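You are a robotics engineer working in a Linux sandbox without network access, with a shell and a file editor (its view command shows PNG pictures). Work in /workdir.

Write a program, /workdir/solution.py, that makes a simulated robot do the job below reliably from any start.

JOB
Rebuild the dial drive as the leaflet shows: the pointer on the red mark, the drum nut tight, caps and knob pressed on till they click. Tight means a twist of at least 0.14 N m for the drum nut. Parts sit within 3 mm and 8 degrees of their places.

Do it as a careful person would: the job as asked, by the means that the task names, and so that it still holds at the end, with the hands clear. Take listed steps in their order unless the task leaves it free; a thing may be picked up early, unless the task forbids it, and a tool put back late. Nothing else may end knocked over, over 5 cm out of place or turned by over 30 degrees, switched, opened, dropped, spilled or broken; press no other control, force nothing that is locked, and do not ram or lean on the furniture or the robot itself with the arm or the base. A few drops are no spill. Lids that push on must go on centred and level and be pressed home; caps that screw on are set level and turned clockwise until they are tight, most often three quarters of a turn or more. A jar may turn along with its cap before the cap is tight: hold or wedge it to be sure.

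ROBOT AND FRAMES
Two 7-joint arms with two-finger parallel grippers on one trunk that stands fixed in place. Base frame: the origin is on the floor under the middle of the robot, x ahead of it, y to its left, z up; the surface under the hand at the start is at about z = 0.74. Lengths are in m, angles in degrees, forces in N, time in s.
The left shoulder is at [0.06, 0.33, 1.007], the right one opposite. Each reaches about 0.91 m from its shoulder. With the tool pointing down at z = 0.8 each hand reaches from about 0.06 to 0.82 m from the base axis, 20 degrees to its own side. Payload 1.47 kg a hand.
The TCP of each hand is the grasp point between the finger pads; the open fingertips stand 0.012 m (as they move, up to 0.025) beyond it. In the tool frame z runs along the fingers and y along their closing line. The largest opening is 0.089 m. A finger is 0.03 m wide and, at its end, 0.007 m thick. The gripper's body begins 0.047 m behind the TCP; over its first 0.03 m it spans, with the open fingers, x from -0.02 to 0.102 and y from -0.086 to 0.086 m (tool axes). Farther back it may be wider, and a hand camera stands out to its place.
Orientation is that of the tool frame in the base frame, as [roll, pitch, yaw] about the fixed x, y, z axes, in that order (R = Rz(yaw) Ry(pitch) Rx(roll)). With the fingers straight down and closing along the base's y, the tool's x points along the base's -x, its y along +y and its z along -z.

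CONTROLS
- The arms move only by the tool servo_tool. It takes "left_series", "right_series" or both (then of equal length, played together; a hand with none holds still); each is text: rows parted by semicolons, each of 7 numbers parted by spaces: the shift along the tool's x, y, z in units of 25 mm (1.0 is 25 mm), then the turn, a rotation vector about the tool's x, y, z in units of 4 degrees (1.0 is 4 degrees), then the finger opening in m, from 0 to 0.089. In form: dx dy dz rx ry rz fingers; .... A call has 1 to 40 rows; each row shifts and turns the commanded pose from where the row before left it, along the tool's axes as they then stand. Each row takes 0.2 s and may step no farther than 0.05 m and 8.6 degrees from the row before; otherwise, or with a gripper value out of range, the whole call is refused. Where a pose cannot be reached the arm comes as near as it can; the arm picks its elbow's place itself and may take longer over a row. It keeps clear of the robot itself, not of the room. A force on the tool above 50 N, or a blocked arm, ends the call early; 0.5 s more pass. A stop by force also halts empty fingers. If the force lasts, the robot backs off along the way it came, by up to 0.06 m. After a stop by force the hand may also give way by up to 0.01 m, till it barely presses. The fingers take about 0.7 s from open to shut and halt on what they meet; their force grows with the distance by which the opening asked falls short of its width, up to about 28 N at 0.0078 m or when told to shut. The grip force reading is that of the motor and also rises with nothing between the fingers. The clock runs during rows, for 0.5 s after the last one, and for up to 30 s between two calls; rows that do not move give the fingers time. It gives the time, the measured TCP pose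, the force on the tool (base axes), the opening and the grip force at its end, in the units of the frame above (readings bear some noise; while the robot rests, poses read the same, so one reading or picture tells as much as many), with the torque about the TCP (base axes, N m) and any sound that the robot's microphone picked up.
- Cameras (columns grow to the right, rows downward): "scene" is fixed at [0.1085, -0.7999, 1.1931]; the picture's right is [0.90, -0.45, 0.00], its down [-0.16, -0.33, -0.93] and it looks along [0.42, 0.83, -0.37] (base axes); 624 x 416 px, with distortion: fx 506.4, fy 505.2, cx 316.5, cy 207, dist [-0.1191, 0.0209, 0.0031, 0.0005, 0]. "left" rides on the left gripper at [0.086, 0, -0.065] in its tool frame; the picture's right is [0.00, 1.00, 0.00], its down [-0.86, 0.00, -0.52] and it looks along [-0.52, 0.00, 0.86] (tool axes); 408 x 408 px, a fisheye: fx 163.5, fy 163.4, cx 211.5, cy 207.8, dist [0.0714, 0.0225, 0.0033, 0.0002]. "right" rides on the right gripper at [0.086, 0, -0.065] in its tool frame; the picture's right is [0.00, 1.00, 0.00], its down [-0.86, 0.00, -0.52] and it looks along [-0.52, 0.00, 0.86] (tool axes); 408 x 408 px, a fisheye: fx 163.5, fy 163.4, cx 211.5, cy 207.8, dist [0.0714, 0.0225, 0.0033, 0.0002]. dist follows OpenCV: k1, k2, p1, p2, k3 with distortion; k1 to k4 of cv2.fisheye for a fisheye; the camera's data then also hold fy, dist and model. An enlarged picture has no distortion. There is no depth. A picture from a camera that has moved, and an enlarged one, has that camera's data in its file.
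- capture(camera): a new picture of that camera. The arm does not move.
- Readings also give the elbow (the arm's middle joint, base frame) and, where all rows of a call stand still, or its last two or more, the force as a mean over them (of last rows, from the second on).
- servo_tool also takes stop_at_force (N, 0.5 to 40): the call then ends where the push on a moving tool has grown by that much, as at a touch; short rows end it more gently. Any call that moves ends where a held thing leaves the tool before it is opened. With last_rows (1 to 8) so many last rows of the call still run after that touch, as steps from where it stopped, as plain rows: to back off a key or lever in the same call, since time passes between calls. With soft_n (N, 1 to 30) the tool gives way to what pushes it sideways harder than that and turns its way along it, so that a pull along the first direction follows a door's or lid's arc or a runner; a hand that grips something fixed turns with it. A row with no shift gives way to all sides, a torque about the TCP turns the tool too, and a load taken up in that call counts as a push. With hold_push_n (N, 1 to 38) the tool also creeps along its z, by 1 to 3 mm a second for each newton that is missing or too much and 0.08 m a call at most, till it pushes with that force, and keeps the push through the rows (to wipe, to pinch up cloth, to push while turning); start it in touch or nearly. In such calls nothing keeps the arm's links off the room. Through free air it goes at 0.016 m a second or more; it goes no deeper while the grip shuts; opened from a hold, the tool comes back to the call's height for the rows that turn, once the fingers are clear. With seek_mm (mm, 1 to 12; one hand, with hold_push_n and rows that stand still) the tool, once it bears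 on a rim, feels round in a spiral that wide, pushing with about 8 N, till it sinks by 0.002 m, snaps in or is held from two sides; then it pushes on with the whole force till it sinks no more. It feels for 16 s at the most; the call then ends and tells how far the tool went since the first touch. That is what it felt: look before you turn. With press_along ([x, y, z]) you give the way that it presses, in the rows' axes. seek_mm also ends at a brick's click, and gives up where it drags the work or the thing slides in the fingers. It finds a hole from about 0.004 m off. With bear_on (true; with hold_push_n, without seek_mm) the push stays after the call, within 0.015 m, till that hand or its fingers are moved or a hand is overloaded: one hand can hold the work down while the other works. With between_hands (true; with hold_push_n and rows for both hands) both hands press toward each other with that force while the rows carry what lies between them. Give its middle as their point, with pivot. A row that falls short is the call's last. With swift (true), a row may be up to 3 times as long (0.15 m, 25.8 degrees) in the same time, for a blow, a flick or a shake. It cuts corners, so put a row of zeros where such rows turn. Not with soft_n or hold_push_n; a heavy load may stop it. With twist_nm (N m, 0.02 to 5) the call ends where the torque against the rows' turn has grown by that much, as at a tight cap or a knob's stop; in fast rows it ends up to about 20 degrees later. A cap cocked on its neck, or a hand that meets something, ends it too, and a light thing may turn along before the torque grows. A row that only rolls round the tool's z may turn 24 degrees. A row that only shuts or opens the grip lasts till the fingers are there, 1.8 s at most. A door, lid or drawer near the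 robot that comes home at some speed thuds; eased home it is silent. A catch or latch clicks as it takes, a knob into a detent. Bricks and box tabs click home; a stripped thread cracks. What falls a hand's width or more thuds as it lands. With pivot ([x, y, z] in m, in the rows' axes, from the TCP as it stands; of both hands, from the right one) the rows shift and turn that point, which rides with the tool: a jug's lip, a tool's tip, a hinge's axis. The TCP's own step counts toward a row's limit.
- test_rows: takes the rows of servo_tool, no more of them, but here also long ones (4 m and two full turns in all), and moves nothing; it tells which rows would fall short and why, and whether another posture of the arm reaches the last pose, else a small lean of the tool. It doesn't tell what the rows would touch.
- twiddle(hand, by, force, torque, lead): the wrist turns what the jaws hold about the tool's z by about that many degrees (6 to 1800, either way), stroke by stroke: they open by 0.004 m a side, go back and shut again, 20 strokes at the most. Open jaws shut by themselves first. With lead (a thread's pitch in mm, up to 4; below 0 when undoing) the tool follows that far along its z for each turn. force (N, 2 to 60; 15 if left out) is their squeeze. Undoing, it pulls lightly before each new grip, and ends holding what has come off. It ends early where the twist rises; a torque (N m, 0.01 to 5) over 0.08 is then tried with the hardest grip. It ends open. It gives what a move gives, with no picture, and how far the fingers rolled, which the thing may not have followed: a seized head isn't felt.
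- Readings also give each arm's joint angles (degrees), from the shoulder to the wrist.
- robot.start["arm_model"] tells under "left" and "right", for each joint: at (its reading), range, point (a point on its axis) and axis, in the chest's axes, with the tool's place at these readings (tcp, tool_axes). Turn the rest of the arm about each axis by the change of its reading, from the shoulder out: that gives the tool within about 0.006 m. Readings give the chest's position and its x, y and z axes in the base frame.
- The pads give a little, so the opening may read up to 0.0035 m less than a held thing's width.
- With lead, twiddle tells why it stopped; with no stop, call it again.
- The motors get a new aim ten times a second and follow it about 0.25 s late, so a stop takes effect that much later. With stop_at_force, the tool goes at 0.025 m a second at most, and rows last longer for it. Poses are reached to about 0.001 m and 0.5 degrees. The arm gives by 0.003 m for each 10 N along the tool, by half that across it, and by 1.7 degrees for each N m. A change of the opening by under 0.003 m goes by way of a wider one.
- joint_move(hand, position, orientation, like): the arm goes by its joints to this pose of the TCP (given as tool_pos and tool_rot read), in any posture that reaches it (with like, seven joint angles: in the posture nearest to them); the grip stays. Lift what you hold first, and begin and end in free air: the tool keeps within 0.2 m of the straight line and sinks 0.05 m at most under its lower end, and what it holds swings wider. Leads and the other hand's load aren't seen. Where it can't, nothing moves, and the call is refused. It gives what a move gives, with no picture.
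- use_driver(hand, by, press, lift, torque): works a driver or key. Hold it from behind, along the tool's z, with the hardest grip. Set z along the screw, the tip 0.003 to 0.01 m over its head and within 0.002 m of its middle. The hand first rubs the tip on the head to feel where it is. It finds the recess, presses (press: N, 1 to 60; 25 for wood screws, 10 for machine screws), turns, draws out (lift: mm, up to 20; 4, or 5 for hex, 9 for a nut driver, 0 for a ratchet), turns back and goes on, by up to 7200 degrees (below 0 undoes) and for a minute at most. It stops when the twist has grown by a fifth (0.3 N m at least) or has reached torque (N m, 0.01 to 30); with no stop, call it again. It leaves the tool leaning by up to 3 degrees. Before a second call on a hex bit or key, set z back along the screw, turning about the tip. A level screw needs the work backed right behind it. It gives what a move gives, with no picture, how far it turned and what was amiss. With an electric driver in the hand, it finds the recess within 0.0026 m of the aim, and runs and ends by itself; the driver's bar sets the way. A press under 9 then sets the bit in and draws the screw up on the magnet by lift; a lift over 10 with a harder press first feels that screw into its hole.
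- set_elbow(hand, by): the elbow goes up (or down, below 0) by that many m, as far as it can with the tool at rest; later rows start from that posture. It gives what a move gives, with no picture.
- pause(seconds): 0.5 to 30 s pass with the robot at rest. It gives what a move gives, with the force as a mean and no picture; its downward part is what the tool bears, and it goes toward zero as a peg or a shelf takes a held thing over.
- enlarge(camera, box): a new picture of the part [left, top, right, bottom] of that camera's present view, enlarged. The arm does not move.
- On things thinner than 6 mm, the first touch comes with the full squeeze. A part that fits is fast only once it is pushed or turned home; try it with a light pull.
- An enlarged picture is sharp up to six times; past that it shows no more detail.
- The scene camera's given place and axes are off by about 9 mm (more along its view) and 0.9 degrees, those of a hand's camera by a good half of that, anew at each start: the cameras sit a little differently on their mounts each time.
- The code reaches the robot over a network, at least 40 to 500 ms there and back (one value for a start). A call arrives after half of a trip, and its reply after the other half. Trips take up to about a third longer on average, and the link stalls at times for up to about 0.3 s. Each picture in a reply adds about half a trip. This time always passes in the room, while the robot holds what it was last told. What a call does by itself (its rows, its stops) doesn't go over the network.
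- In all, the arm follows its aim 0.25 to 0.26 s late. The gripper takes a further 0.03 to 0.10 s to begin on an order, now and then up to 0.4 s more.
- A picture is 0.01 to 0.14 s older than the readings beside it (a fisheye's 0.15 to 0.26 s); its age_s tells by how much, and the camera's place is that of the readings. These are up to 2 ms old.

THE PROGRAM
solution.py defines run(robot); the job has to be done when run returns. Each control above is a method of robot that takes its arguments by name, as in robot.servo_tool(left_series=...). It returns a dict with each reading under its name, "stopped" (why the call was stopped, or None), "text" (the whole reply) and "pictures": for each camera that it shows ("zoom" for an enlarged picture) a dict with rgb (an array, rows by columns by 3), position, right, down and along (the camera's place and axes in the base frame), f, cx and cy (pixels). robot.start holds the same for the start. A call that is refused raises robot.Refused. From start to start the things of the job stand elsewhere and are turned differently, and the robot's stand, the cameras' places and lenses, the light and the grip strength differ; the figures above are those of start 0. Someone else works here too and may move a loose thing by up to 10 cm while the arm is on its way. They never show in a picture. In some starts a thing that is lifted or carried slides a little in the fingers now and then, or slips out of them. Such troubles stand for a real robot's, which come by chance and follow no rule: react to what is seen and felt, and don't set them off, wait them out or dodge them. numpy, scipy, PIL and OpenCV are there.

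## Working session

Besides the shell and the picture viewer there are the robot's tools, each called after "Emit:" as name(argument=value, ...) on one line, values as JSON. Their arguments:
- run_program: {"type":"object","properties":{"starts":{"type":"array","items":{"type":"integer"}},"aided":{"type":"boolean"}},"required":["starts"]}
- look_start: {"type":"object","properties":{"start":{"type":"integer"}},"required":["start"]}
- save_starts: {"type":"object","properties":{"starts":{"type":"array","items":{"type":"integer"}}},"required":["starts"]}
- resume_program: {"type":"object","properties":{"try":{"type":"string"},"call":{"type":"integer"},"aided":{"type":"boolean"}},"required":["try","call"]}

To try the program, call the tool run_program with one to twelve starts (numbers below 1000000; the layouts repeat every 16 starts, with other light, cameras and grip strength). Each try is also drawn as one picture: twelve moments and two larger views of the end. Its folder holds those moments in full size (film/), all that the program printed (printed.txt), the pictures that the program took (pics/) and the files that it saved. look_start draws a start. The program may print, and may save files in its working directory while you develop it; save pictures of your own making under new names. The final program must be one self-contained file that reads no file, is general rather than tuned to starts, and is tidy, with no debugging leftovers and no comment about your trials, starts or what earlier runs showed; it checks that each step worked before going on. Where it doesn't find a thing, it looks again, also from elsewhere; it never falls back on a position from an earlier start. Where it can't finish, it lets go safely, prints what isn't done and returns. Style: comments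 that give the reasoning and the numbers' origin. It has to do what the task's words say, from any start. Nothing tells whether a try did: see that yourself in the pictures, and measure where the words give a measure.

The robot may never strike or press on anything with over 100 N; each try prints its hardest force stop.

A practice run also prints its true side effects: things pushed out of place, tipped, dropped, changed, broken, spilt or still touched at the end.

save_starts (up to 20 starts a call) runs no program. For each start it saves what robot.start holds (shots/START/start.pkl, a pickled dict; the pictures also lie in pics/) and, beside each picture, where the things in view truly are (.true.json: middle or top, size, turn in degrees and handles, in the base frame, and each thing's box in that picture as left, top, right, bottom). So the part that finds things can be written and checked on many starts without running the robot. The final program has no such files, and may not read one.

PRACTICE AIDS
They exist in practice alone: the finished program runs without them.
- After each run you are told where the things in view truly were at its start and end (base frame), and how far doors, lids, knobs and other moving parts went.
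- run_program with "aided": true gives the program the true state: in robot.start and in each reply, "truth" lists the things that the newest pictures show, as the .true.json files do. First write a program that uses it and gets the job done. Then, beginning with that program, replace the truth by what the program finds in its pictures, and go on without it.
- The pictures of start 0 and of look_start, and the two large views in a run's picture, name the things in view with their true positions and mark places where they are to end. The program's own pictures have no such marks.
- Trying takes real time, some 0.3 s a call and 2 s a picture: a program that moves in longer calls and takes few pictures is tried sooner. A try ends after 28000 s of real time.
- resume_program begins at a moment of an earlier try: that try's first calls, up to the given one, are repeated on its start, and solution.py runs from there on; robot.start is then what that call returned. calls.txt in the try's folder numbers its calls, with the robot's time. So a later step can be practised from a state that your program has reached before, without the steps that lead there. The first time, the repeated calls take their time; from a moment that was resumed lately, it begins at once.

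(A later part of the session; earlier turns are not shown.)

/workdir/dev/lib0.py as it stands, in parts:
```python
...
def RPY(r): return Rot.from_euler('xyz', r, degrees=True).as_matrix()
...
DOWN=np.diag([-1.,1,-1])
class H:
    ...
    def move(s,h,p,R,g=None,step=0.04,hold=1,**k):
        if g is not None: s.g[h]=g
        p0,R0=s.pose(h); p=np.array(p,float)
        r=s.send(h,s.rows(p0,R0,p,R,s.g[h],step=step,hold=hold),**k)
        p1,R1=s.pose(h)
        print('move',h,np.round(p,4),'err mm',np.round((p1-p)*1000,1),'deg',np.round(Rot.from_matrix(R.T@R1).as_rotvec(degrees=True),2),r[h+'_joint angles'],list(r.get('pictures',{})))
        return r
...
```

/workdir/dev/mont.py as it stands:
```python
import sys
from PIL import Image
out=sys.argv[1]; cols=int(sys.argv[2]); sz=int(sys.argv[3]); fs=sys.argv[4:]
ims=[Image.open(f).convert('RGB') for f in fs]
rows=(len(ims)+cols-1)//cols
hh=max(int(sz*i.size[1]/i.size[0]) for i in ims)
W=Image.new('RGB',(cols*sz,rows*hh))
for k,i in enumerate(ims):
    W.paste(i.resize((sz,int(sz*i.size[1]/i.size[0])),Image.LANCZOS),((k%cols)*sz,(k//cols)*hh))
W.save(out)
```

Emit:
run_program(starts=[2], aided=true)

```text
start 2: the program ran to its end; ended at 56 s after 43 calls; force stops 0; side effects: none; picture: runs/005_start2/film.png
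truly, at the start (base frame, m): dial drive chassis middle [0.521, 0.035, 0.781], turned -90.0 degrees; nylon pulley middle [0.447, 0.269, 0.755], turned 65.0 degrees; nylon pulley middle [0.635, 0.18, 0.755], turned -136.0 degrees; nylon pulley middle [0.419, 0.006, 0.755], turned -91.0 degrees; cord drum middle [0.59, -0.171, 0.761], turned -112.0 degrees; zinc flywheel middle [0.378, 0.116, 0.758], turned -1.0 degrees; orange pointer middle [0.302, -0.11, 0.757], turned -47.0 degrees; red axle cap middle [0.611, -0.047, 0.757], turned -107.0 degrees; red axle cap middle [0.288, 0.142, 0.746], turned -60.0 degrees; red axle cap middle [0.565, 0.264, 0.757], turned -108.0 degrees; drum nut middle [0.368, 0.053, 0.757], turned 38.0 degrees; black drive knob middle [0.496, -0.185, 0.761], turned -88.0 degrees; green job board middle [0.485, 0.035, 0.745], turned -90.0 degrees; blue t-shirt middle [0.522, 0.488, 0.788]; wash basket middle [0.5, 0.48, 0.765], turned -180.0 degrees
truly, at the end (base frame, m): dial drive chassis middle [0.521, 0.035, 0.781], turned -90.0 degrees; nylon pulley middle [0.447, 0.269, 0.755], turned 65.0 degrees; nylon pulley middle [0.635, 0.18, 0.755], turned -136.0 degrees; nylon pulley middle [0.419, 0.006, 0.755], turned -91.0 degrees; cord drum middle [0.59, -0.171, 0.761], turned -112.0 degrees; zinc flywheel middle [0.378, 0.116, 0.758], turned -1.0 degrees; orange pointer middle [0.302, -0.11, 0.757], turned -47.0 degrees; red axle cap middle [0.611, -0.047, 0.757], turned -107.0 degrees; red axle cap middle [0.288, 0.142, 0.746], turned -60.0 degrees; red axle cap middle [0.565, 0.264, 0.757], turned -108.0 degrees; drum nut middle [0.368, 0.053, 0.757], turned 38.0 degrees; black drive knob middle [0.496, -0.185, 0.761], turned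 -88.0 degrees; folded blue t-shirt middle [0.484, -0.414, 0.769], turned -89.0 degrees; blue t-shirt middle [0.522, 0.488, 0.788]; folded blue t-shirt middle [0.501, -0.409, 0.749], turned -91.0 degrees; wash basket middle [0.5, 0.48, 0.765], turned -180.0 degrees
 35.6, -130.9] []
move right [0.5098 0.0217 0.8782] err mm [ 0.7 -0.6  0.8] deg [-0.2  0.  -0.1] [-0.4, 32.4, 46.3, 98.8, -26.3, 60.3, -175.2] []
move right [0.5098 0.0483 0.8782] err mm [-0.5  0.9 -1.1] deg [-0.  0.  0.] [17.3, 30.3, 27.9, 94.7, -16.0, 59.0, -79.7] []
move right [0.524  0.0521 0.8782] err mm [0.6 0.1 1.2] deg [-0.  -0.   0.1] [24.4, 31.2, 18.8, 90.7, -11.2, 59.9, -33.6] []
move right [ 0.5191 -0.035   0.8525] err mm [-0.4  0.3 -0.2] deg [-0.1 -0.2 -0. ] [0.4, 26.1, 36.2, 108.0, -19.3, 51.9, -134.1] []
move right [0.5191 0.105  0.8525] err mm [-0.4 -0.4 -2.1] deg [ 0.4 -0.1  0.1] [19.8, 43.1, 33.3, 81.4, -25.3, 63.2, -122.3] []
move right [0.5596 0.105  0.85  ] err mm [-13.4  -0.2   1. ] deg [ -0.14 -10.6    0.08] [31.7, 73.5, 30.5, 21.3, -15.8, 102.0, -136.3] []
move right [ 0.5596 -0.035   0.85  ] err mm [-2.3  0.4  1.1] deg [ 0.3  -0.2  -0.17] [11.9, 57.8, 28.1, 53.2, -7.9, 98.7, -146.3] []
move right [ 0.35 -0.4   1.05] err mm [ 0.8  0.  -3.7] deg [-0.2  0.2  0. ] [23.2, -40.7, -26.4, 134.6, -16.8, 83.5, -175.3] []
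move left [0.5036 0.035  0.8782] err mm [-0.6  1.2 -1.1] deg [-0.1  0.1  0. ] [153.6, -42.0, -107.2, 107.4, -44.5, 65.8, -117.0] []
move left [0.5501 0.035  0.8756] err mm [ 0.5 -0.7  1.8] deg [ 0.07 -0.1   0.27] [174.5, -61.9, -116.5, 63.3, -34.3, 98.5, -131.8] []
move left [0.4839 0.035  0.8631] err mm [ 0.5 -1.2 -0.7] deg [ 0.  -0.2 -0. ] [149.2, -31.8, -106.3, 123.1, -57.1, 49.1, -103.0] []
move left [0.5098 0.0217 0.8782] err mm [0.1 0.9 0.5] deg [-0.3 -0.1 -0. ] [161.0, -37.6, -115.5, 104.3, -38.0, 63.6, -70.6] []
move left [0.5098 0.0483 0.8782] err mm [-0.3  0.6  0.5] deg [ 0.2 -0.3 -0.3] [148.7, -50.7, -99.5, 106.9, -53.2, 71.8, -163.4] []
move left [0.524  0.0179 0.8782] err mm [ 0.3 -0.3 -0.7] deg [ 0.1 -0.2  0.2] [165.3, -37.5, -120.2, 101.0, -36.3, 63.4, -22.8] []
move left [ 0.5191 -0.035   0.8525] err mm [-0.8 -0.5  0.6] deg [-0.   0.1  0. ] [168.4, -54.6, -109.8, 93.3, -53.6, 72.0, -110.6] []
move left [0.5191 0.105  0.8525] err mm [-1.7  1.6  1.4] deg [ 0.   0.1 -0.1] [140.2, -48.3, -101.4, 113.3, -52.9, 66.6, -118.7] []
move left [0.5596 0.105  0.85  ] err mm [ 1.2 -0.7 -0.6] deg [ 0.2  -0.2  -0.17] [166.5, -66.5, -113.4, 64.6, -37.8, 102.4, -135.6] []
move left [ 0.5596 -0.035   0.85  ] err mm [ 1.1 81.8  0.1] deg [ 0.1  0.  -0. ] [175.4, -80.7, -92.6, 50.8, -57.8, 113.7, -127.9] []
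move left [0.35 0.4  1.05] err mm [-2.2 -0.3 -0.7] deg [-0.1 -0.1  0.1] [89.1, -86.3, -40.7, 128.0, -51.7, 123.8, -129.2] []
```

```bash
cd /workdir; python3 dev/mont.py pics/m.png 5 330 $(ls runs/005_start2/pics/*.png | tail -n +4); ls runs/005_start2/pics/*zoom.png | xargs -n1 basename | tr '\n' ' '
```

```text
003_zoom.png 006_zoom.png 008_zoom.png 010_zoom.png 013_zoom.png 015_zoom.png 018_zoom.png 020_zoom.png 022_zoom.png 025_zoom.png 029_zoom.png 031_zoom.png 033_zoom.png 036_zoom.png 038_zoom.png 041_zoom.png 043_zoom.png 046_zoom.png 048_zoom.png 050_zoom.png 
```

View /workdir/pics/m.png

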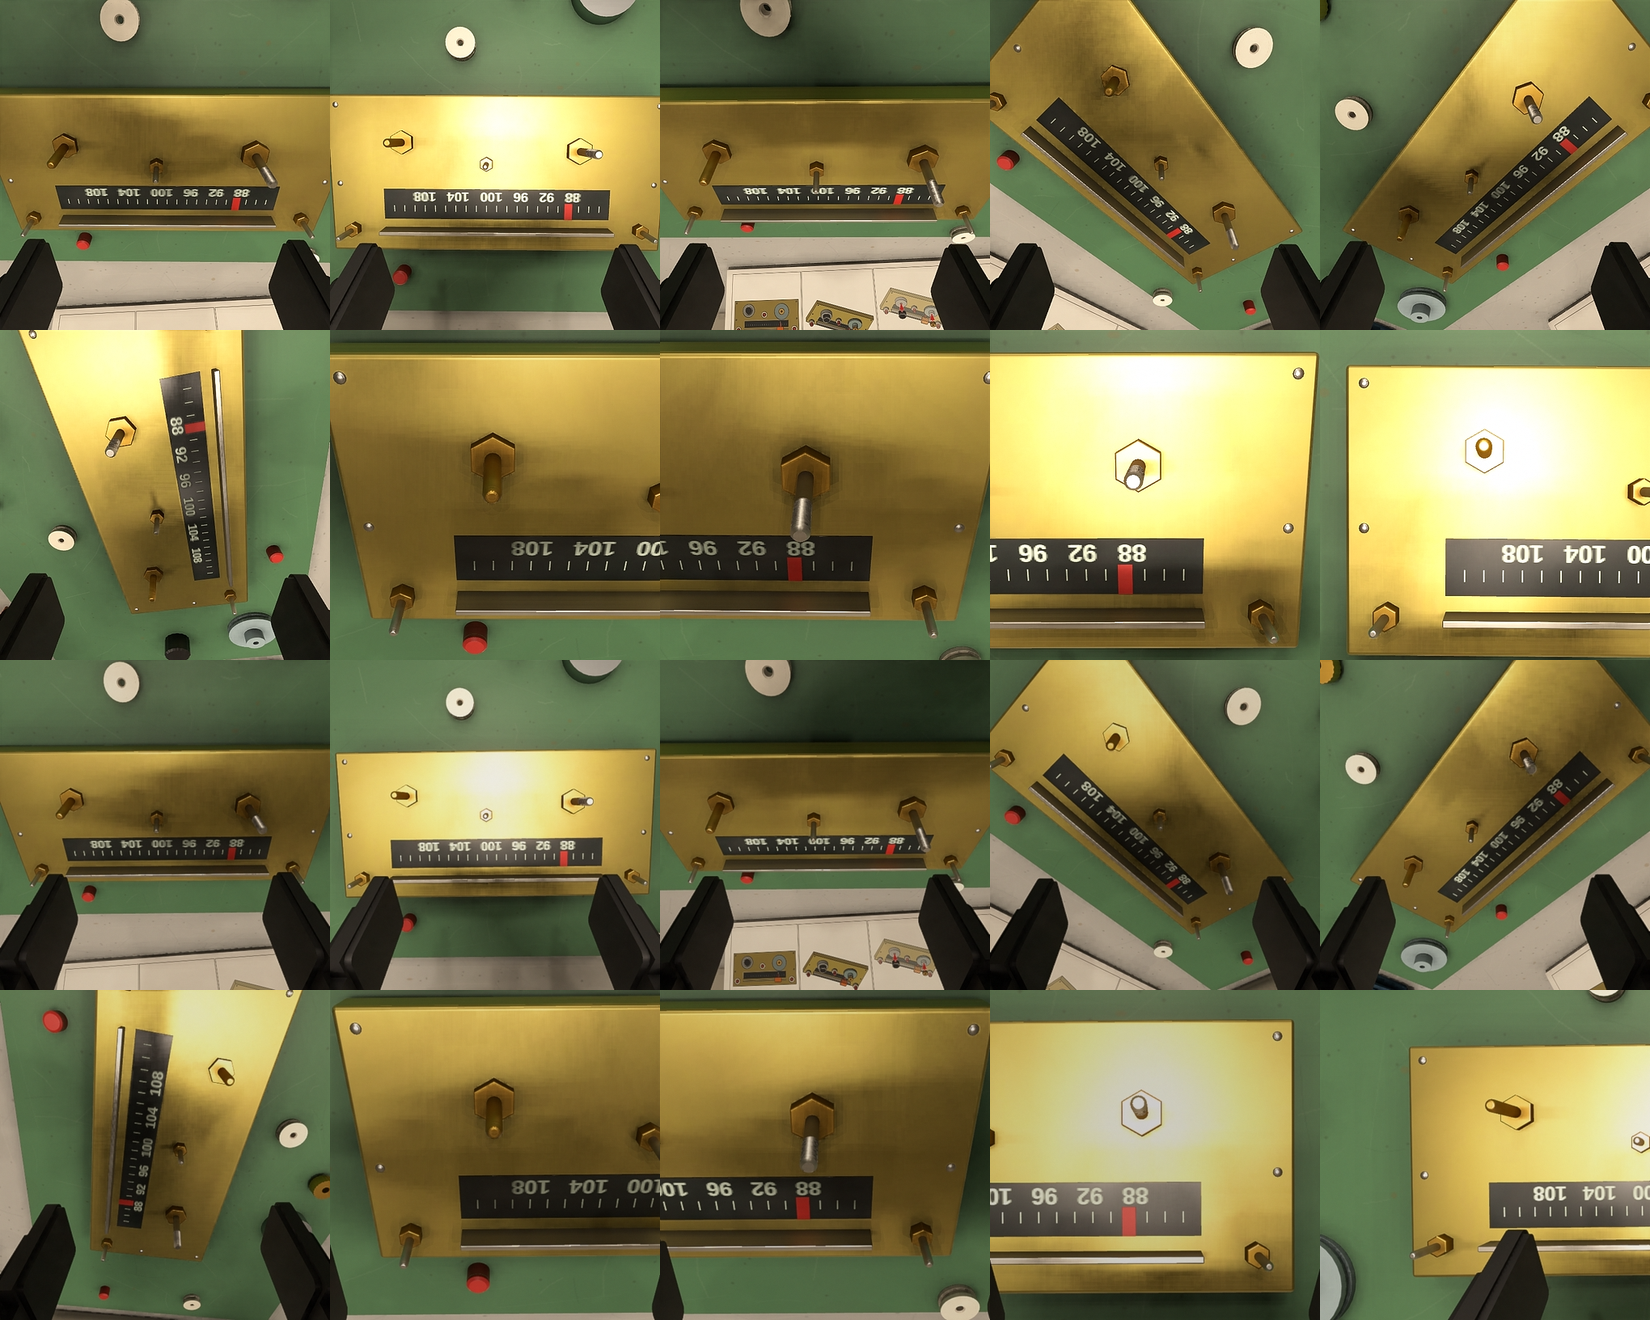

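```bash
cd /workdir; cat > dev/geo.py <<'EOF'
import numpy as np, cv2, json, glob
from PIL import Image
from scipy.spatial.transform import Rotation as Rot
from scipy.optimize import least_squares
from scipy.ndimage import map_coordinates, gaussian_filter
np.set_printoptions(precision=4,suppress=True,linewidth=200)
def load(fn):
    d=json.load(open(fn.replace('.png','.json'))); d['rgb']=np.array(Image.open(fn).convert('RGB')); return d
def cam(d,c=np.zeros(6)):
    A=np.array([d['right'],d['down'],d['along']]).T
    u,_,vt=np.linalg.svd(A);A=u@vt
    return np.array(d['position'])+A@c[:3],A@Rot.from_rotvec(c[3:6]).as_matrix()
def proj(d,P,c=np.zeros(6)):
    p,A=cam(d,c); v=(P-p)@A
    f=d['f']*(1+(c[6] if len(c)>6 else 0))
    return np.stack([d['cx']+f*v[...,0]/v[...,2],d['cy']+f*v[...,1]/v[...,2]],-1)
def chas(P,q):
    a=q[3];R=np.array([[np.cos(a),-np.sin(a),0],[np.sin(a),np.cos(a),0],[0,0,1]])
    return P@R.T+q[:3]
EOF
cat > dev/t1.py <<'EOF'
from geo import *
fs=sorted(glob.glob('../runs/005_start2/pics/*zoom.png'))
q=np.array([.521,.035,.771,-np.pi/2])
out=[]
for i in (0,1):
    d=load(fs[i])
    X,Y=np.meshgrid(np.arange(-140,140,.2),np.arange(70,-70,-.2))
    uv=proj(d,chas(np.stack([X,Y,0*X],-1)/1000,q)).astype(np.float32)
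    im=cv2.remap(d['rgb'],uv[...,0],uv[...,1],cv2.INTER_CUBIC)
    for x in range(-140,141,20):
        cv2.line(im,((x+140)*5,0),((x+140)*5,700),(0,0,255),1); cv2.putText(im,str(x),((x+140)*5+2,12),0,.4,(255,255,255))
    for y in range(-60,61,20):
        cv2.line(im,(0,(70-y)*5),(1400,(70-y)*5),(0,0,255),1); cv2.putText(im,str(y),(2,(70-y)*5-2),0,.4,(255,255,255))
    out.append(im)
Image.fromarray(np.vstack(out[1:])).save('../pics/m.png')
EOF
cd dev; python3 t1.py
```

```text
(no output)
```

View /workdir/pics/m.png

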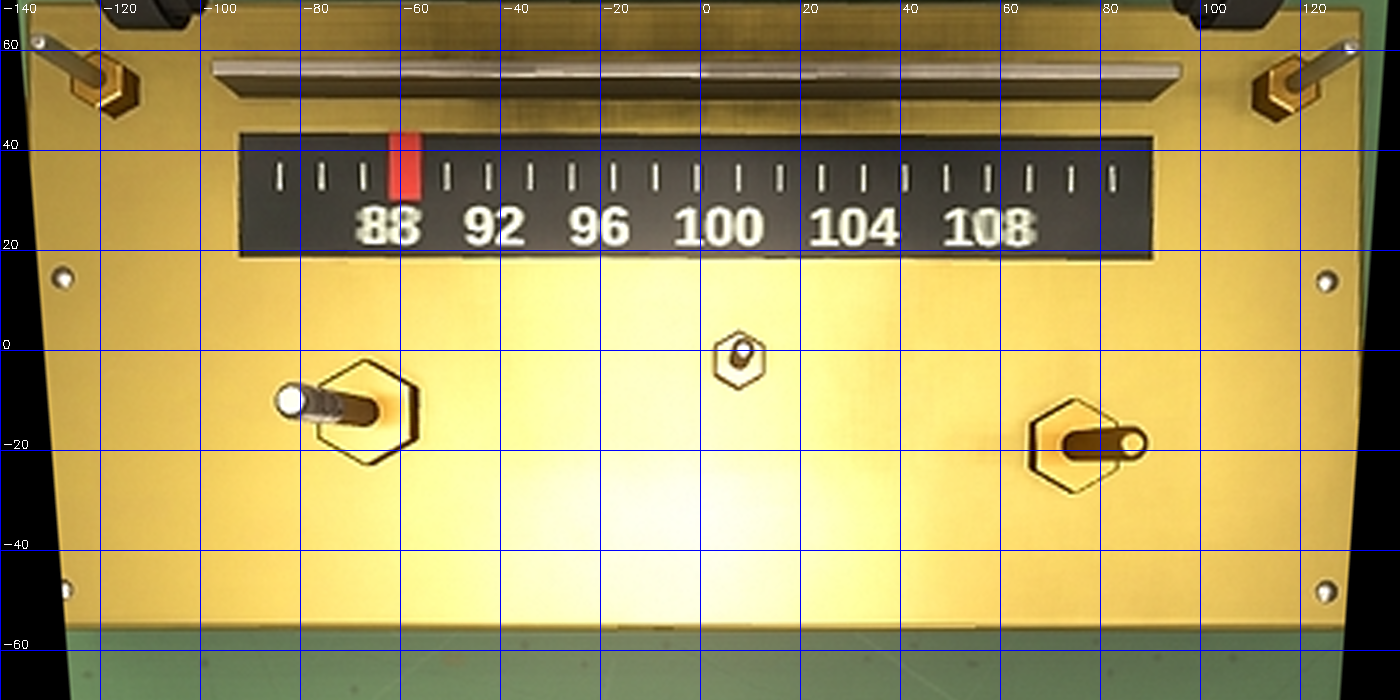

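```bash
cd /workdir/dev; cat > t2.py <<'EOF'
from geo import *
import pickle
fs=sorted(glob.glob('../runs/005_start2/pics/*zoom.png'))
D=[load(f) for f in fs]
for d in D:
    d['L']=gaussian_filter(d['rgb'][...,:2].astype(float).mean(-1),0.6)
    d['G']=gaussian_filter(d['rgb'][...,1].astype(float),0.6)
# geometry: half length, y0,y1, tick pitch, tick centre
def model(g):
    hl,y0,y1,tp,tc=g
    P=[];N=[];K=[]
    for t in np.linspace(-.97,.97,40):
        P+=[[t*hl,y0,0],[t*hl,y1,0]];N+=[[0,-1,0],[0,1,0]];K+=[0,0]
    for t in np.linspace(.1,.9,10):
        P+=[[-hl,y0+t*(y1-y0),0],[hl,y0+t*(y1-y0),0]];N+=[[-1,0,0],[1,0,0]];K+=[0,0]
    for k in range(-10,11):
        if k==-7: continue
        for y in (0.6,.72):
            P.append([tc+k*tp,y0+y*(y1-y0),0]);N.append([1,0,0]);K.append(1)
    return np.array(P)/1000,np.array(N,float),np.array(K)
def measure(d,c,q,g,rng):
    P,N,K=model(g)
    T=np.stack([-N[:,1],N[:,0],0*N[:,0]],-1)
    u=proj(d,chas(P,q),c); t=proj(d,chas(P+T*1e-3,q),c)-u; n0=proj(d,chas(P+N*1e-3,q),c)-u
    t/=np.linalg.norm(t,axis=1)[:,None]; n=np.stack([t[:,1],-t[:,0]],-1); n*=np.sign((n*n0).sum(1))[:,None]
    s=np.arange(-rng,rng+.01,.25)
    def prof(o,im='L'):
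        xy=u[:,None]+n[:,None]*(s+o)[None,:,None]
        return sum(map_coordinates(d[im],[xy[...,1]+k*t[:,1:2],xy[...,0]+k*t[:,0:1]],order=1,mode='nearest') for k in(-1,0,1))/3
    e=np.where(K[:,None]==0,prof(.75)-prof(-.75),prof(0)-.5*(prof(1.5)+prof(-1.5)))
    j=e[:,1:-1].argmax(1)+1;i=np.arange(len(j))
    a,b,cc=e[i,j-1],e[i,j],e[i,j+1]
    off=s[j]+.25*np.clip(.5*(a-cc)/(a-2*b+cc-1e-9),-1,1)
    ok=(b>4)&(u>5).all(1)&(u<402).all(1)&((K==0)|(rng<3.1))
    return ok,u+n*off[:,None],n
def coarse(d,q,g):
    X,Y=np.meshgrid(np.arange(-115,115,.5),np.arange(-10,70,.5))
    uv=proj(d,chas(np.stack([X,Y,0*X],-1)/1000,q)).astype(np.float32)
    im=cv2.remap(np.log(d['L']+10).astype(np.float32),uv[...,0],uv[...,1],cv2.INTER_LINEAR,borderMode=cv2.BORDER_REPLICATE)
    x,y=np.meshgrid(np.arange(-95,95,.5),np.arange(7,42,.5))
    T=((abs(x)>90)|(y<12)|(y>36)).astype(np.float32)
    r=cv2.matchTemplate(im,T,cv2.TM_CCOEFF_NORMED); j=np.unravel_index(r.argmax(),r.shape)
    sh=np.array([X[j]+95,Y[j]-7,0])/1000
    q2=q.copy(); q2[:3]=chas(sh,q); return q2
q=np.array([.521,.035,.771,-np.pi/2]); g=np.array([90,12,36,8.2,0])
M=[measure(d,np.zeros(6),coarse(d,q,g),g,8) for d in D]
x=np.r_[q,np.zeros(14),g]
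def un(x): return x[:4],x[4:11],x[11:18],x[18:]
def res(x,per=False):
    q,c0,c1,g=un(x); P,N,K=model(g); out=[]
    for i,(d,(ok,m,n)) in enumerate(zip(D,M)):
        out.append(((proj(d,chas(P,q),c0 if i<10 else c1)-m)*n).sum(1)[ok])
    if per: return out
    return np.concatenate(out+[[(g[1]+g[2]-48)*10,(g[3]-8.2)*.01,g[4]*.01,c0[6]*FW,c1[6]*FW]])
import sys
FW=float(sys.argv[1])
for rng in (6,3,3,2):
    r=least_squares(res,x,loss='cauchy',f_scale=max(.3,rng/6),x_scale=np.r_[[1e-3]*18,[1]*5]); x=r.x
    q,c0,c1,g=un(x)
    print(q[:3],np.degrees(q[3]),c0[:3]*1000,np.degrees(c0[3:6]),c0[6],c1[:3]*1000,np.degrees(c1[3:6]),c1[6],g)
    print(np.array([np.median(abs(o)) for o in res(x,True)]).round(2))
    M=[measure(d,c0 if i<10 else c1,q,g,rng) for i,d in enumerate(D)]
pickle.dump(x,open('ba.pkl','wb'))
EOF
python3 t2.py 1e5 | tail -2; python3 t2.py 1 | tail -2
```

```text
[0.5202 0.0358 0.7708] -89.96380406552812 [-0.3573 -4.4828  5.6085] [ 0.6423 -0.1063 -0.2442] 6.797003510495636e-09 [-1.4511  2.1681 -7.3482] [0.5311 0.3336 0.4966] -3.673326125261559e-09 [88.5512 11.9446 36.0554  8.0494  0.015 ]
[1.35 0.23 0.22 0.69 0.23 0.15 2.43 1.78 0.76 0.87 0.25 0.34 1.09 0.21 0.17 0.1  0.22 0.41 0.35 2.01]
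[0.5202 0.0359 0.7713] -90.31029910722775 [-0.8876 -5.6165 -4.2816] [0.2456 0.0243 0.1126] 0.04790132189739092 [-0.9143  3.0644 -5.8703] [0.7243 0.1949 0.7602] -0.010775657624003522 [88.574  11.9068 36.0932  8.0555 -0.0273]
[1.3  0.29 0.32 0.43 0.38 0.18 2.64 0.56 1.49 0.27 0.33 0.52 0.93 0.16 0.14 0.19 0.15 1.04 0.37 2.72]
```

```bash
cd /workdir/dev; python3 - <<'EOF'
s=open('t2.py').read()
s=s[:s.index('q=np.array([.521')]
open('t2lib.py','w').write(s)
EOF
cat > t3.py <<'EOF'
from t2lib import *
q=np.array([.521,.035,.771,-np.pi/2]); g=np.array([88.5,12,36,8.05,0])
P,N,K=model(g)
M=[];ims=[]
for i,d in enumerate(D):
    q2=coarse(d,q,g); c=np.zeros(6)
    for rng in (14,8,5,3,2,2):
        ok,m,n=measure(d,c,q2,g,rng)
        f=lambda c:np.r_[((proj(d,chas(P,q2),c)-m)*n).sum(1)[ok],c[:3]*20,c[3:]*5]
        c=least_squares(f,c,loss='soft_l1',f_scale=rng/8,x_scale=1e-3).x
    print(i,ok.sum(),np.median(abs(f(c))).round(2),(q2-q)[:2]*1000,c[:3]*1000,np.degrees(c[3:]))
    ok&=abs(((proj(d,chas(P,q2),c)-m)*n).sum(1))<.7
    M.append((ok,m,n))
pickle.dump(M,open('M.pkl','wb'))
def un(x): return x[:4],x[4:11],x[11:18],x[18:]
def res(x,per=False):
    q,c0,c1,g=un(x); P,N,K=model(g); out=[]
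    for i,(d,(ok,m,n)) in enumerate(zip(D,M)):
        out.append(((proj(d,chas(P,q),c0 if i<10 else c1)-m)*n).sum(1)[ok])
    if per: return out
    return np.concatenate(out+[[(g[1]+g[2]-48)*10,(g[3]-8.2)*.01,g[4]*.01,c0[6]*FW,c1[6]*FW]])
for FW in (1e5,1):
    x=np.r_[q,np.zeros(14),g]
    x=least_squares(res,x,x_scale=np.r_[[1e-3]*18,[1]*5]).x
    q1,c0,c1,g1=un(x)
    print(q1[:3],np.degrees(q1[3]),c0[:3]*1000,np.degrees(c0[3:6]),c0[6],c1[:3]*1000,np.degrees(c1[3:6]),c1[6],g1)
    print(np.array([np.sqrt(np.mean(o**2)) for o in res(x,True)]).round(2))
EOF
python3 t3.py
```

```text
0 139 0.06 [10. -1.] [-1.5691  6.6199 11.6375] [ 1.3636 -0.3888 -0.2432]
1 140 0.07 [7.  0.5] [0.6032 4.1738 6.3043] [ 0.8638 -0.2554 -0.1743]
2 126 0.25 [11.  -3.5] [-22.3831  12.5453   5.0613] [ 3.2211  5.0456 -0.4885]
3 140 0.03 [4.5 5.5] [-4.7292  2.0165  9.18  ] [0.8187 0.6277 0.3499]
4 140 0.03 [ 6. -7.] [ 3.3986  4.3268 11.0123] [ 0.5796 -1.0819 -0.5623]
5 126 0.31 [  0. -12.] [ -1.08   -15.3066   8.3112] [-3.5204  0.5645  0.4273]
6 69 0.06 [10.  2.] [ 1.585   6.2889 11.3722] [ 1.3857 -0.3675 -0.1767]
7 66 0.06 [9. 0.] [ 0.5163  5.7278 10.5449] [ 1.3505 -0.2848 -0.2181]
8 38 0.13 [16.5  0. ] [-0.8886 22.2728 17.2025] [ 6.7918  0.5343 -0.2195]
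9 68 0.06 [6. 3.] [1.4696 6.5812 4.3051] [ 1.8324 -0.0818 -0.1089]
10 139 0.07 [-1.5  5.5] [ 3.9961  5.8067 -8.1396] [1.6839 0.1278 0.4403]
11 94 0.15 [-1.5  5.5] [109.6785  15.5625  46.6691] [  4.8487 -28.4831   0.4585]
12 137 0.06 [-1.5  3. ] [ 3.1107  5.1405 -7.6025] [1.5442 0.0841 0.4033]
13 139 0.03 [-2.   5.5] [ 1.5285  6.9072 -6.222 ] [1.032  0.6606 0.7056]
14 139 0.04 [-2.   5.5] [  3.4831  -0.6748 -10.1147] [ 0.6765 -0.4106  0.3101]
15 139 0.05 [-2.  6.] [-2.1459  6.2227 -4.877 ] [0.3481 0.6268 0.6462]
16 30 0.26 [ 7. 20.] [-61.7807  19.8625  74.3621] [ 3.9418 29.6647 -4.878 ]
17 74 0.04 [-2. -1.] [-2.3059  5.2363 -9.0818] [ 1.6931 -0.0116  0.4462]
18 72 0.1 [-2.  -0.5] [-1.5789  8.6136 -8.6306] [ 2.8897 -0.2792  0.5674]
19 68 0.06 [-1.5  8.5] [ 8.2312  2.5989 -6.6961] [ 1.0796 -0.7067  0.6931]
[0.5203 0.0353 0.7712] -90.0684296439387 [ -3.0684 -13.3912   5.9202] [-1.6691  0.6844  0.5705] 1.2211858763421896e-07 [-1.5805 -3.925  -7.0742] [-0.8733  0.1405 -0.2958] 8.46425859315452e-08 [88.1091 10.9973 37.0027  8.043  -0.0201]
[ 1.83  1.74  3.2   2.32  1.45  4.82  1.55  4.55 21.16  5.    1.11  5.66  1.89  1.16  2.65  2.03 25.69  3.17  4.02  2.95]
[0.5203 0.0353 0.7711] -90.06401367254098 [ -3.3354 -15.8958  -4.4867] [-2.3297  0.7368  0.5609] 0.05844308676853525 [ -1.8049  -4.628  -11.9976] [-1.074   0.1969 -0.3089] 0.026327746752329694 [88.1015 10.9852 37.0148  8.0327 -0.0152]
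[ 1.78  1.68  3.26  2.38  1.55  4.61  1.6   4.54 21.25  4.97  1.09  5.67  1.87  1.18  2.67  2.04 25.69  3.14  4.    2.81]
```

```bash
cd /workdir/dev; cat > t4.py <<'EOF'
from t2lib import *
M=pickle.load(open('M.pkl','rb'))
q=np.array([.521,.035,.771,-np.pi/2]); g=np.array([88.5,12,36,8.05,0])
for i in (2,5,8,11,16): M[i][0][:]=False
def un(x): return x[:4],x[4:11],x[11:18],x[18:]
def res(x,per=False):
    q,c0,c1,g=un(x); P,N,K=model(g); out=[]
    for i,(d,(ok,m,n)) in enumerate(zip(D,M)):
        out.append(((proj(d,chas(P,q),c0 if i<10 else c1)-m)*n).sum(1)[ok])
    if per: return out
    return np.concatenate(out+[[(g[1]+g[2]-48)*10,(g[3]-8.2)*.01,g[4]*.01,c0[6]*FW,c1[6]*FW]])
x=np.r_[q,np.zeros(14),g]
for FW in (1e5,1e5,1e5,1):
    x=least_squares(res,x,x_scale=np.r_[[1e-3]*18,[1]*5],loss='soft_l1',f_scale=.5).x
    q1,c0,c1,g1=un(x)
    print(q1[:3],np.degrees(q1[3]),c0[:3]*1000,np.degrees(c0[3:6]),c0[6].round(4),c1[:3]*1000,np.degrees(c1[3:6]),c1[6].round(4),g1)
    print(np.array([np.sqrt(np.median(o**2)) if len(o) else 0 for o in res(x,True)]).round(2))
    M=[measure(d,c0 if i<10 else c1,q1,g1,3) for i,d in enumerate(D)]
    if FW>1: pickle.dump(x,open('ba.pkl','wb'))
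# per-view pose error as a chassis shift
P,N,K=model(g1)
for i,(d,(ok,m,n)) in enumerate(zip(D,M)):
    c=c0 if i<10 else c1
    f=lambda q:((proj(d,chas(P,q),c)-m)*n).sum(1)[ok]
    r=least_squares(f,q1,loss='soft_l1',f_scale=.2,x_scale=1e-3)
    print(i,((r.x-q1)[:3]*1000).round(2),np.degrees((r.x-q1)[3]).round(2),np.median(abs(r.fun)).round(2))
EOF
python3 t4.py
```

```text
[0.5202 0.036  0.7718] -89.96286847532394 [ 1.5248 -4.9937  5.9508] [ 0.4264 -0.576  -0.2354] 0.0 [-4.6461  1.3895 -7.2656] [0.1897 1.1644 0.6508] 0.0 [88.0236 11.9677 36.0323  8.0045  0.0283]
[0.87 0.38 0.   0.96 0.23 0.   0.92 0.41 0.   2.14 0.36 0.   0.74 0.3  0.21 0.31 0.   0.91 0.95 2.19]
[0.5202 0.0358 0.7713] -90.10613236712295 [ 0.59   -4.354   5.7522] [ 0.637  -0.3599 -0.1602] 0.0 [-2.6121  2.5089 -7.476 ] [0.5518 0.6056 0.7366] 0.0 [88.2079 11.9509 36.0491  8.0181  0.049 ]
[1.12 0.36 0.46 0.88 0.38 0.19 2.12 0.77 0.84 1.39 0.27 0.52 0.91 0.16 0.34 0.22 0.78 0.94 0.46 2.34]
[0.5202 0.0358 0.7713] -90.10546478707533 [ 0.5889 -4.3248  5.7414] [ 0.6454 -0.3592 -0.1632] 0.0 [-2.6194  2.5083 -7.4823] [0.5509 0.6081 0.7375] 0.0 [88.2077 11.9503 36.0497  8.0177  0.0479]
[1.1  0.35 0.44 0.87 0.37 0.2  2.11 0.76 0.87 1.44 0.26 0.5  0.91 0.16 0.34 0.2  0.79 0.95 0.46 2.47]
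[0.5202 0.0358 0.7713] -90.0985894449695 [ 0.5381 -5.7517 -1.4517] [ 0.2035 -0.3321 -0.1785] 0.0393 [-2.6891  2.3746 -8.5775] [0.51   0.6238 0.7311] 0.006 [88.1996 11.9483 36.0517  8.0128  0.053 ]
[1.18 0.35 0.35 0.77 0.34 0.3  1.89 0.91 0.96 1.64 0.28 0.51 0.94 0.17 0.32 0.26 0.78 0.95 0.47 2.41]
0 [0.32 0.53 0.87] 0.02 0.09
1 [-0.01 -0.71 -0.19] 0.11 0.1
2 [-0.58 -0.31  0.15] 0.26 0.12
3 [-0.69  0.38  0.35] 0.3 0.14
4 [-0.27  0.42  0.07] -0.11 0.11
5 [-0.   -0.45  0.05] -0.11 0.21
6 [-0.28 -0.01  1.48] 0.07 0.11
7 [-0.39 -0.64  0.85] 0.08 0.14
8 [-0.43 -0.34  0.65] 0.24 0.1
9 [-0.79  0.18 -0.2 ] 0.2 0.08
10 [-0.1   0.23  0.59] -0.3 0.11
11 [0.41 0.3  0.2 ] -0.25 0.16
12 [-0.55 -1.11  1.01] -0.49 0.18
13 [-0.2  -0.54  0.42] -0.12 0.12
14 [-0.16  0.14 -0.19] -0.04 0.09
15 [ 0.18 -0.07 -0.11] 0.05 0.15
16 [-0.76 -0.46  0.97] -0.27 0.15
17 [-0.19  0.4  -0.69] -0.3 0.15
18 [ 0.03  0.88 -0.74] -0.16 0.11
19 [ 1.07  1.02 -0.54] -0.11 0.08
```

```bash
cd /workdir; sed -i "s/^        print('move',/        if s.n>=0: print('move',/" dev/lib0.py; cat dev/lib0.py > solution.py; cat >> solution.py <<'EOF'
def run(robot):
    h=H(robot); h.n=-1
    C=np.array([.521,.035,.772]); log=[]
    hand='right'
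    h.move('left',[0.35,0.3,1.1],DOWN)
    al=np.array([-.517,0,.856])
    p=C-DOWN@al*.2-DOWN@np.array([.086,0,-.065])
    def shot(tag):
        r=robot.enlarge(camera=hand,box=[121,118,301,298])
        log.append((tag,{k:v for k,v in h.last.items() if k.startswith(hand)},r['pictures']['zoom']))
    for d in ([.03,0,0],[-.03,0,0],[0,.03,0],[0,-.03,0],[0,0,.03],[0,0,-.02],[.03,0,0],[0,.03,0]):
        h.move(hand,p+d,DOWN); h.move(hand,p,DOWN,hold=0); shot(str(d))
        if d[0]>0:
            h.last=robot.pause(seconds=1); shot('pause')
    for k in range(6):
        h.move(hand,p+[.002*k,0,0],DOWN); shot('step')
    pickle.dump(log,open('log.pkl','wb'))
EOF
```

```text
(no output)
```

Emit:
run_program(starts=[2])

```text
start 2: the program ran to its end; ended at 29 s after 41 calls; force stops 0; side effects: none; picture: runs/006_start2/film.png
truly, at the start (base frame, m): dial drive chassis middle [0.521, 0.035, 0.781], turned -90.0 degrees; nylon pulley middle [0.447, 0.269, 0.755], turned 65.0 degrees; nylon pulley middle [0.635, 0.18, 0.755], turned -136.0 degrees; nylon pulley middle [0.419, 0.006, 0.755], turned -91.0 degrees; cord drum middle [0.59, -0.171, 0.761], turned -112.0 degrees; zinc flywheel middle [0.378, 0.116, 0.758], turned -1.0 degrees; orange pointer middle [0.302, -0.11, 0.757], turned -47.0 degrees; red axle cap middle [0.611, -0.047, 0.757], turned -107.0 degrees; red axle cap middle [0.288, 0.142, 0.746], turned -60.0 degrees; red axle cap middle [0.565, 0.264, 0.757], turned -108.0 degrees; drum nut middle [0.368, 0.053, 0.757], turned 38.0 degrees; black drive knob middle [0.496, -0.185, 0.761], turned -88.0 degrees; green job board middle [0.485, 0.035, 0.745], turned -90.0 degrees; blue t-shirt middle [0.522, 0.488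, 0.788]; wash basket middle [0.5, 0.48, 0.765], turned -180.0 degrees
truly, at the end (base frame, m): dial drive chassis middle [0.521, 0.035, 0.781], turned -90.0 degrees; nylon pulley middle [0.447, 0.269, 0.755], turned 65.0 degrees; nylon pulley middle [0.635, 0.18, 0.755], turned -136.0 degrees; nylon pulley middle [0.419, 0.006, 0.755], turned -91.0 degrees; cord drum middle [0.59, -0.171, 0.761], turned -112.0 degrees; zinc flywheel middle [0.378, 0.116, 0.758], turned -1.0 degrees; orange pointer middle [0.302, -0.11, 0.757], turned -47.0 degrees; red axle cap middle [0.611, -0.047, 0.757], turned -107.0 degrees; red axle cap middle [0.288, 0.142, 0.746], turned -60.0 degrees; red axle cap middle [0.565, 0.264, 0.757], turned -108.0 degrees; drum nut middle [0.368, 0.053, 0.757], turned 38.0 degrees; black drive knob middle [0.496, -0.185, 0.761], turned -88.0 degrees; green job board middle [0.485, 0.035, 0.745], turned -90.0 degrees; dial drive leaflet middle [0.829, 0.106, 0.873], turned -84.0 degrees; blue t-shirt middle [0.522, 0.488, 0.788]; wash basket middle [0.5, 0.48, 0.765], turned -180.0 degrees
```

```bash
cd /workdir/dev; cat > t5.py <<'EOF'
from t2lib import *
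from lib0 import RPY
x=pickle.load(open('ba.pkl','rb')); q,c,g=x[:4],x[4:10],np.array([88,12,36,8,0.])
P,N,K=model(g)
log=pickle.load(open(glob.glob('../runs/006*/log.pkl')[0],'rb'))
for tag,r,d in log:
    d['L']=gaussian_filter(d['rgb'][...,:2].astype(float).mean(-1),0.6)
    ok,m,n=measure(d,c,q,g,3)
    f=lambda c:((proj(d,chas(P,q),c)-m)*n).sum(1)[ok]
    f2=lambda q:((proj(d,chas(P,q),c)-m)*n).sum(1)[ok]
    s=least_squares(f2,q,loss='soft_l1',f_scale=.2,x_scale=1e-3)
    R=RPY(r['right_tool_rot']); p,A=cam(d)
    A0=np.array([[0,1,0],[-.856,0,-.517],[-.517,0,.856]]).T
    print(tag.ljust(14),np.array(r['right_tool_pos']),r['right_tool_rot'],'mount',(R.T@(p-r['right_tool_pos'])*1000).round(1),Rot.from_matrix(A0.T@R.T@A).as_rotvec(degrees=True).round(2),'chassis',((s.x-q)[:3]*1000).round(2),np.degrees((s.x-q)[3]).round(2),np.median(abs(s.fun)).round(2))
EOF
python3 t5.py
```

```text
[0.03, 0, 0]   [0.5032 0.0349 0.8792] [180.0, 0.1, -180.0] mount [ 86.7  -0.1 -64.9] [-0.01  0.04 -0.01] chassis [-0.85 -0.08  0.85] 0.13 0.07
pause          [0.5035 0.0347 0.8791] [180.0, 0.1, -180.0] mount [ 86.7   0.1 -65.1] [-0.    0.04 -0.01] chassis [-0.74 -0.24  0.93] 0.09 0.06
[-0.03, 0, 0]  [0.5048 0.0331 0.8775] [-179.9, 0.0, -180.0] mount [ 86.2  -0.2 -64.9] [-0.07  0.12  0.05] chassis [ 0.1  -0.98  1.11] 0.01 0.07
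[0, 0.03, 0]   [0.504  0.0353 0.8778] [180.0, 0.0, -180.0] mount [ 86.1   0.1 -64.9] [-0.05  0.02  0.06] chassis [ 0.26 -0.8   1.33] 0.02 0.08
[0, -0.03, 0]  [0.5033 0.0346 0.8786] [-179.9, 0.0, -180.0] mount [ 86.3  -0.2 -64.9] [0.01 0.05 0.05] chassis [-1.42  0.63  0.69] 0.12 0.07
[0, 0, 0.03]   [0.5025 0.0352 0.878 ] [-179.9, -0.1, -180.0] mount [ 86.5  -0.  -64.7] [-0.1   0.06  0.06] chassis [-1.03 -0.74 -0.31] 0.12 0.08
[0, 0, -0.02]  [0.5042 0.0346 0.8781] [-179.9, 0.0, -180.0] mount [ 86.3   0.2 -65. ] [-0.05  0.1   0.09] chassis [-0.62 -0.05  0.36] 0.13 0.07
[0.03, 0, 0]   [0.503  0.0335 0.8761] [-179.9, 0.1, 180.0] mount [ 86.   -0.4 -65. ] [0.01 0.07 0.03] chassis [-1.52 -1.79 -0.39] 0.43 0.12
pause          [0.5033 0.0338 0.8763] [-179.9, 0.0, 180.0] mount [ 86.3  -0.4 -64.9] [-0.03  0.1   0.01] chassis [-0.61 -0.44  0.96] 0.12 0.07
[0, 0.03, 0]   [0.5027 0.0325 0.8792] [179.9, 0.0, -180.0] mount [ 86.4   0.  -64.7] [-0.06 -0.01  0.04] chassis [ 0.14 -1.71  0.73] -0.14 0.09
step           [0.5047 0.0358 0.8772] [-180.0, 0.0, -180.0] mount [ 86.6   0.1 -64.7] [-0.05  0.08  0.06] chassis [-0.69 -0.07  0.9 ] 0.1 0.08
step           [0.5048 0.035  0.8782] [-180.0, 0.0, -180.0] mount [ 86.4   0.1 -64.8] [-0.05  0.1   0.06] chassis [-0.38 -0.75  0.78] 0.09 0.06
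step           [0.508  0.0354 0.8782] [-180.0, 0.0, -180.0] mount [ 86.5   0.2 -64.8] [-0.04  0.1   0.06] chassis [-0.66 -0.14  0.58] 0.14 0.05
step           [0.5089 0.0349 0.8782] [-180.0, 0.0, -180.0] mount [ 86.4  -0.2 -64.9] [-0.04  0.09  0.07] chassis [-0.66 -0.04  1.01] 0.07 0.06
step           [0.5117 0.0353 0.8784] [-180.0, 0.0, -180.0] mount [ 86.5   0.  -64.6] [-0.06  0.09  0.05] chassis [-0.58 -0.12  1.56] 0.08 0.08
step           [0.5138 0.0347 0.877 ] [-180.0, 0.0, -180.0] mount [ 86.3  -0.1 -64.5] [-0.04  0.08  0.06] chassis [ 0.18 -0.19  0.43] 0.11 0.07
```

```bash
cd /workdir; cat dev/lib0.py > solution.py; cat >> solution.py <<'EOF'
def run(robot):
    h=H(robot); h.n=-1
    C=np.array([.521,.035,.772]); log=[]
    hand='right'
    h.move('left',[0.35,0.3,1.1],DOWN)
    al=np.array([-.517,0,.856])
    p=C-DOWN@al*.2-DOWN@np.array([.086,0,-.065])
    def shot(tag):
        r=robot.enlarge(camera=hand,box=[121,118,301,298])
        log.append((tag,{k:v for k,v in h.last.items() if k.startswith(hand)},r['pictures']['zoom']))
    for d in ([.03,0,0],[-.03,0,0],[0,.03,0],[0,-.03,0],[0,0,.03],[0,0,-.02]):
        h.move(hand,p+d,DOWN); h.move(hand,p,DOWN,hold=0); shot(str(d))
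        for k in (.5,1,3):
            h.last=robot.pause(seconds=k); shot('pause %.1f'%h.last['clock'])
    pickle.dump(log,open('log.pkl','wb'))
EOF
```

```text
(no output)
```

Emit:
run_program(starts=[2])

```text
start 2: the program ran to its end; ended at 54 s after 55 calls; force stops 0; side effects: none; picture: runs/007_start2/film.png
truly, at the start (base frame, m): dial drive chassis middle [0.521, 0.035, 0.781], turned -90.0 degrees; nylon pulley middle [0.447, 0.269, 0.755], turned 65.0 degrees; nylon pulley middle [0.635, 0.18, 0.755], turned -136.0 degrees; nylon pulley middle [0.419, 0.006, 0.755], turned -91.0 degrees; cord drum middle [0.59, -0.171, 0.761], turned -112.0 degrees; zinc flywheel middle [0.378, 0.116, 0.758], turned -1.0 degrees; orange pointer middle [0.302, -0.11, 0.757], turned -47.0 degrees; red axle cap middle [0.611, -0.047, 0.757], turned -107.0 degrees; red axle cap middle [0.288, 0.142, 0.746], turned -60.0 degrees; red axle cap middle [0.565, 0.264, 0.757], turned -108.0 degrees; drum nut middle [0.368, 0.053, 0.757], turned 38.0 degrees; black drive knob middle [0.496, -0.185, 0.761], turned -88.0 degrees; green job board middle [0.485, 0.035, 0.745], turned -90.0 degrees; blue t-shirt middle [0.522, 0.488, 0.788]; wash basket middle [0.5, 0.48, 0.765], turned -180.0 degrees
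truly, at the end (base frame, m): dial drive chassis middle [0.521, 0.035, 0.781], turned -90.0 degrees; nylon pulley middle [0.447, 0.269, 0.755], turned 65.0 degrees; nylon pulley middle [0.635, 0.18, 0.755], turned -136.0 degrees; nylon pulley middle [0.419, 0.006, 0.755], turned -91.0 degrees; cord drum middle [0.59, -0.171, 0.761], turned -112.0 degrees; zinc flywheel middle [0.378, 0.116, 0.758], turned -1.0 degrees; orange pointer middle [0.302, -0.11, 0.757], turned -47.0 degrees; red axle cap middle [0.611, -0.047, 0.757], turned -107.0 degrees; red axle cap middle [0.288, 0.142, 0.746], turned -60.0 degrees; red axle cap middle [0.565, 0.264, 0.757], turned -108.0 degrees; drum nut middle [0.368, 0.053, 0.757], turned 38.0 degrees; black drive knob middle [0.496, -0.185, 0.761], turned -88.0 degrees; green job board middle [0.485, 0.035, 0.745], turned -90.0 degrees; dial drive leaflet middle [0.829, 0.106, 0.873], turned -84.0 degrees; blue t-shirt middle [0.522, 0.488, 0.788]; wash basket middle [0.5, 0.48, 0.765], turned -180.0 degrees
```

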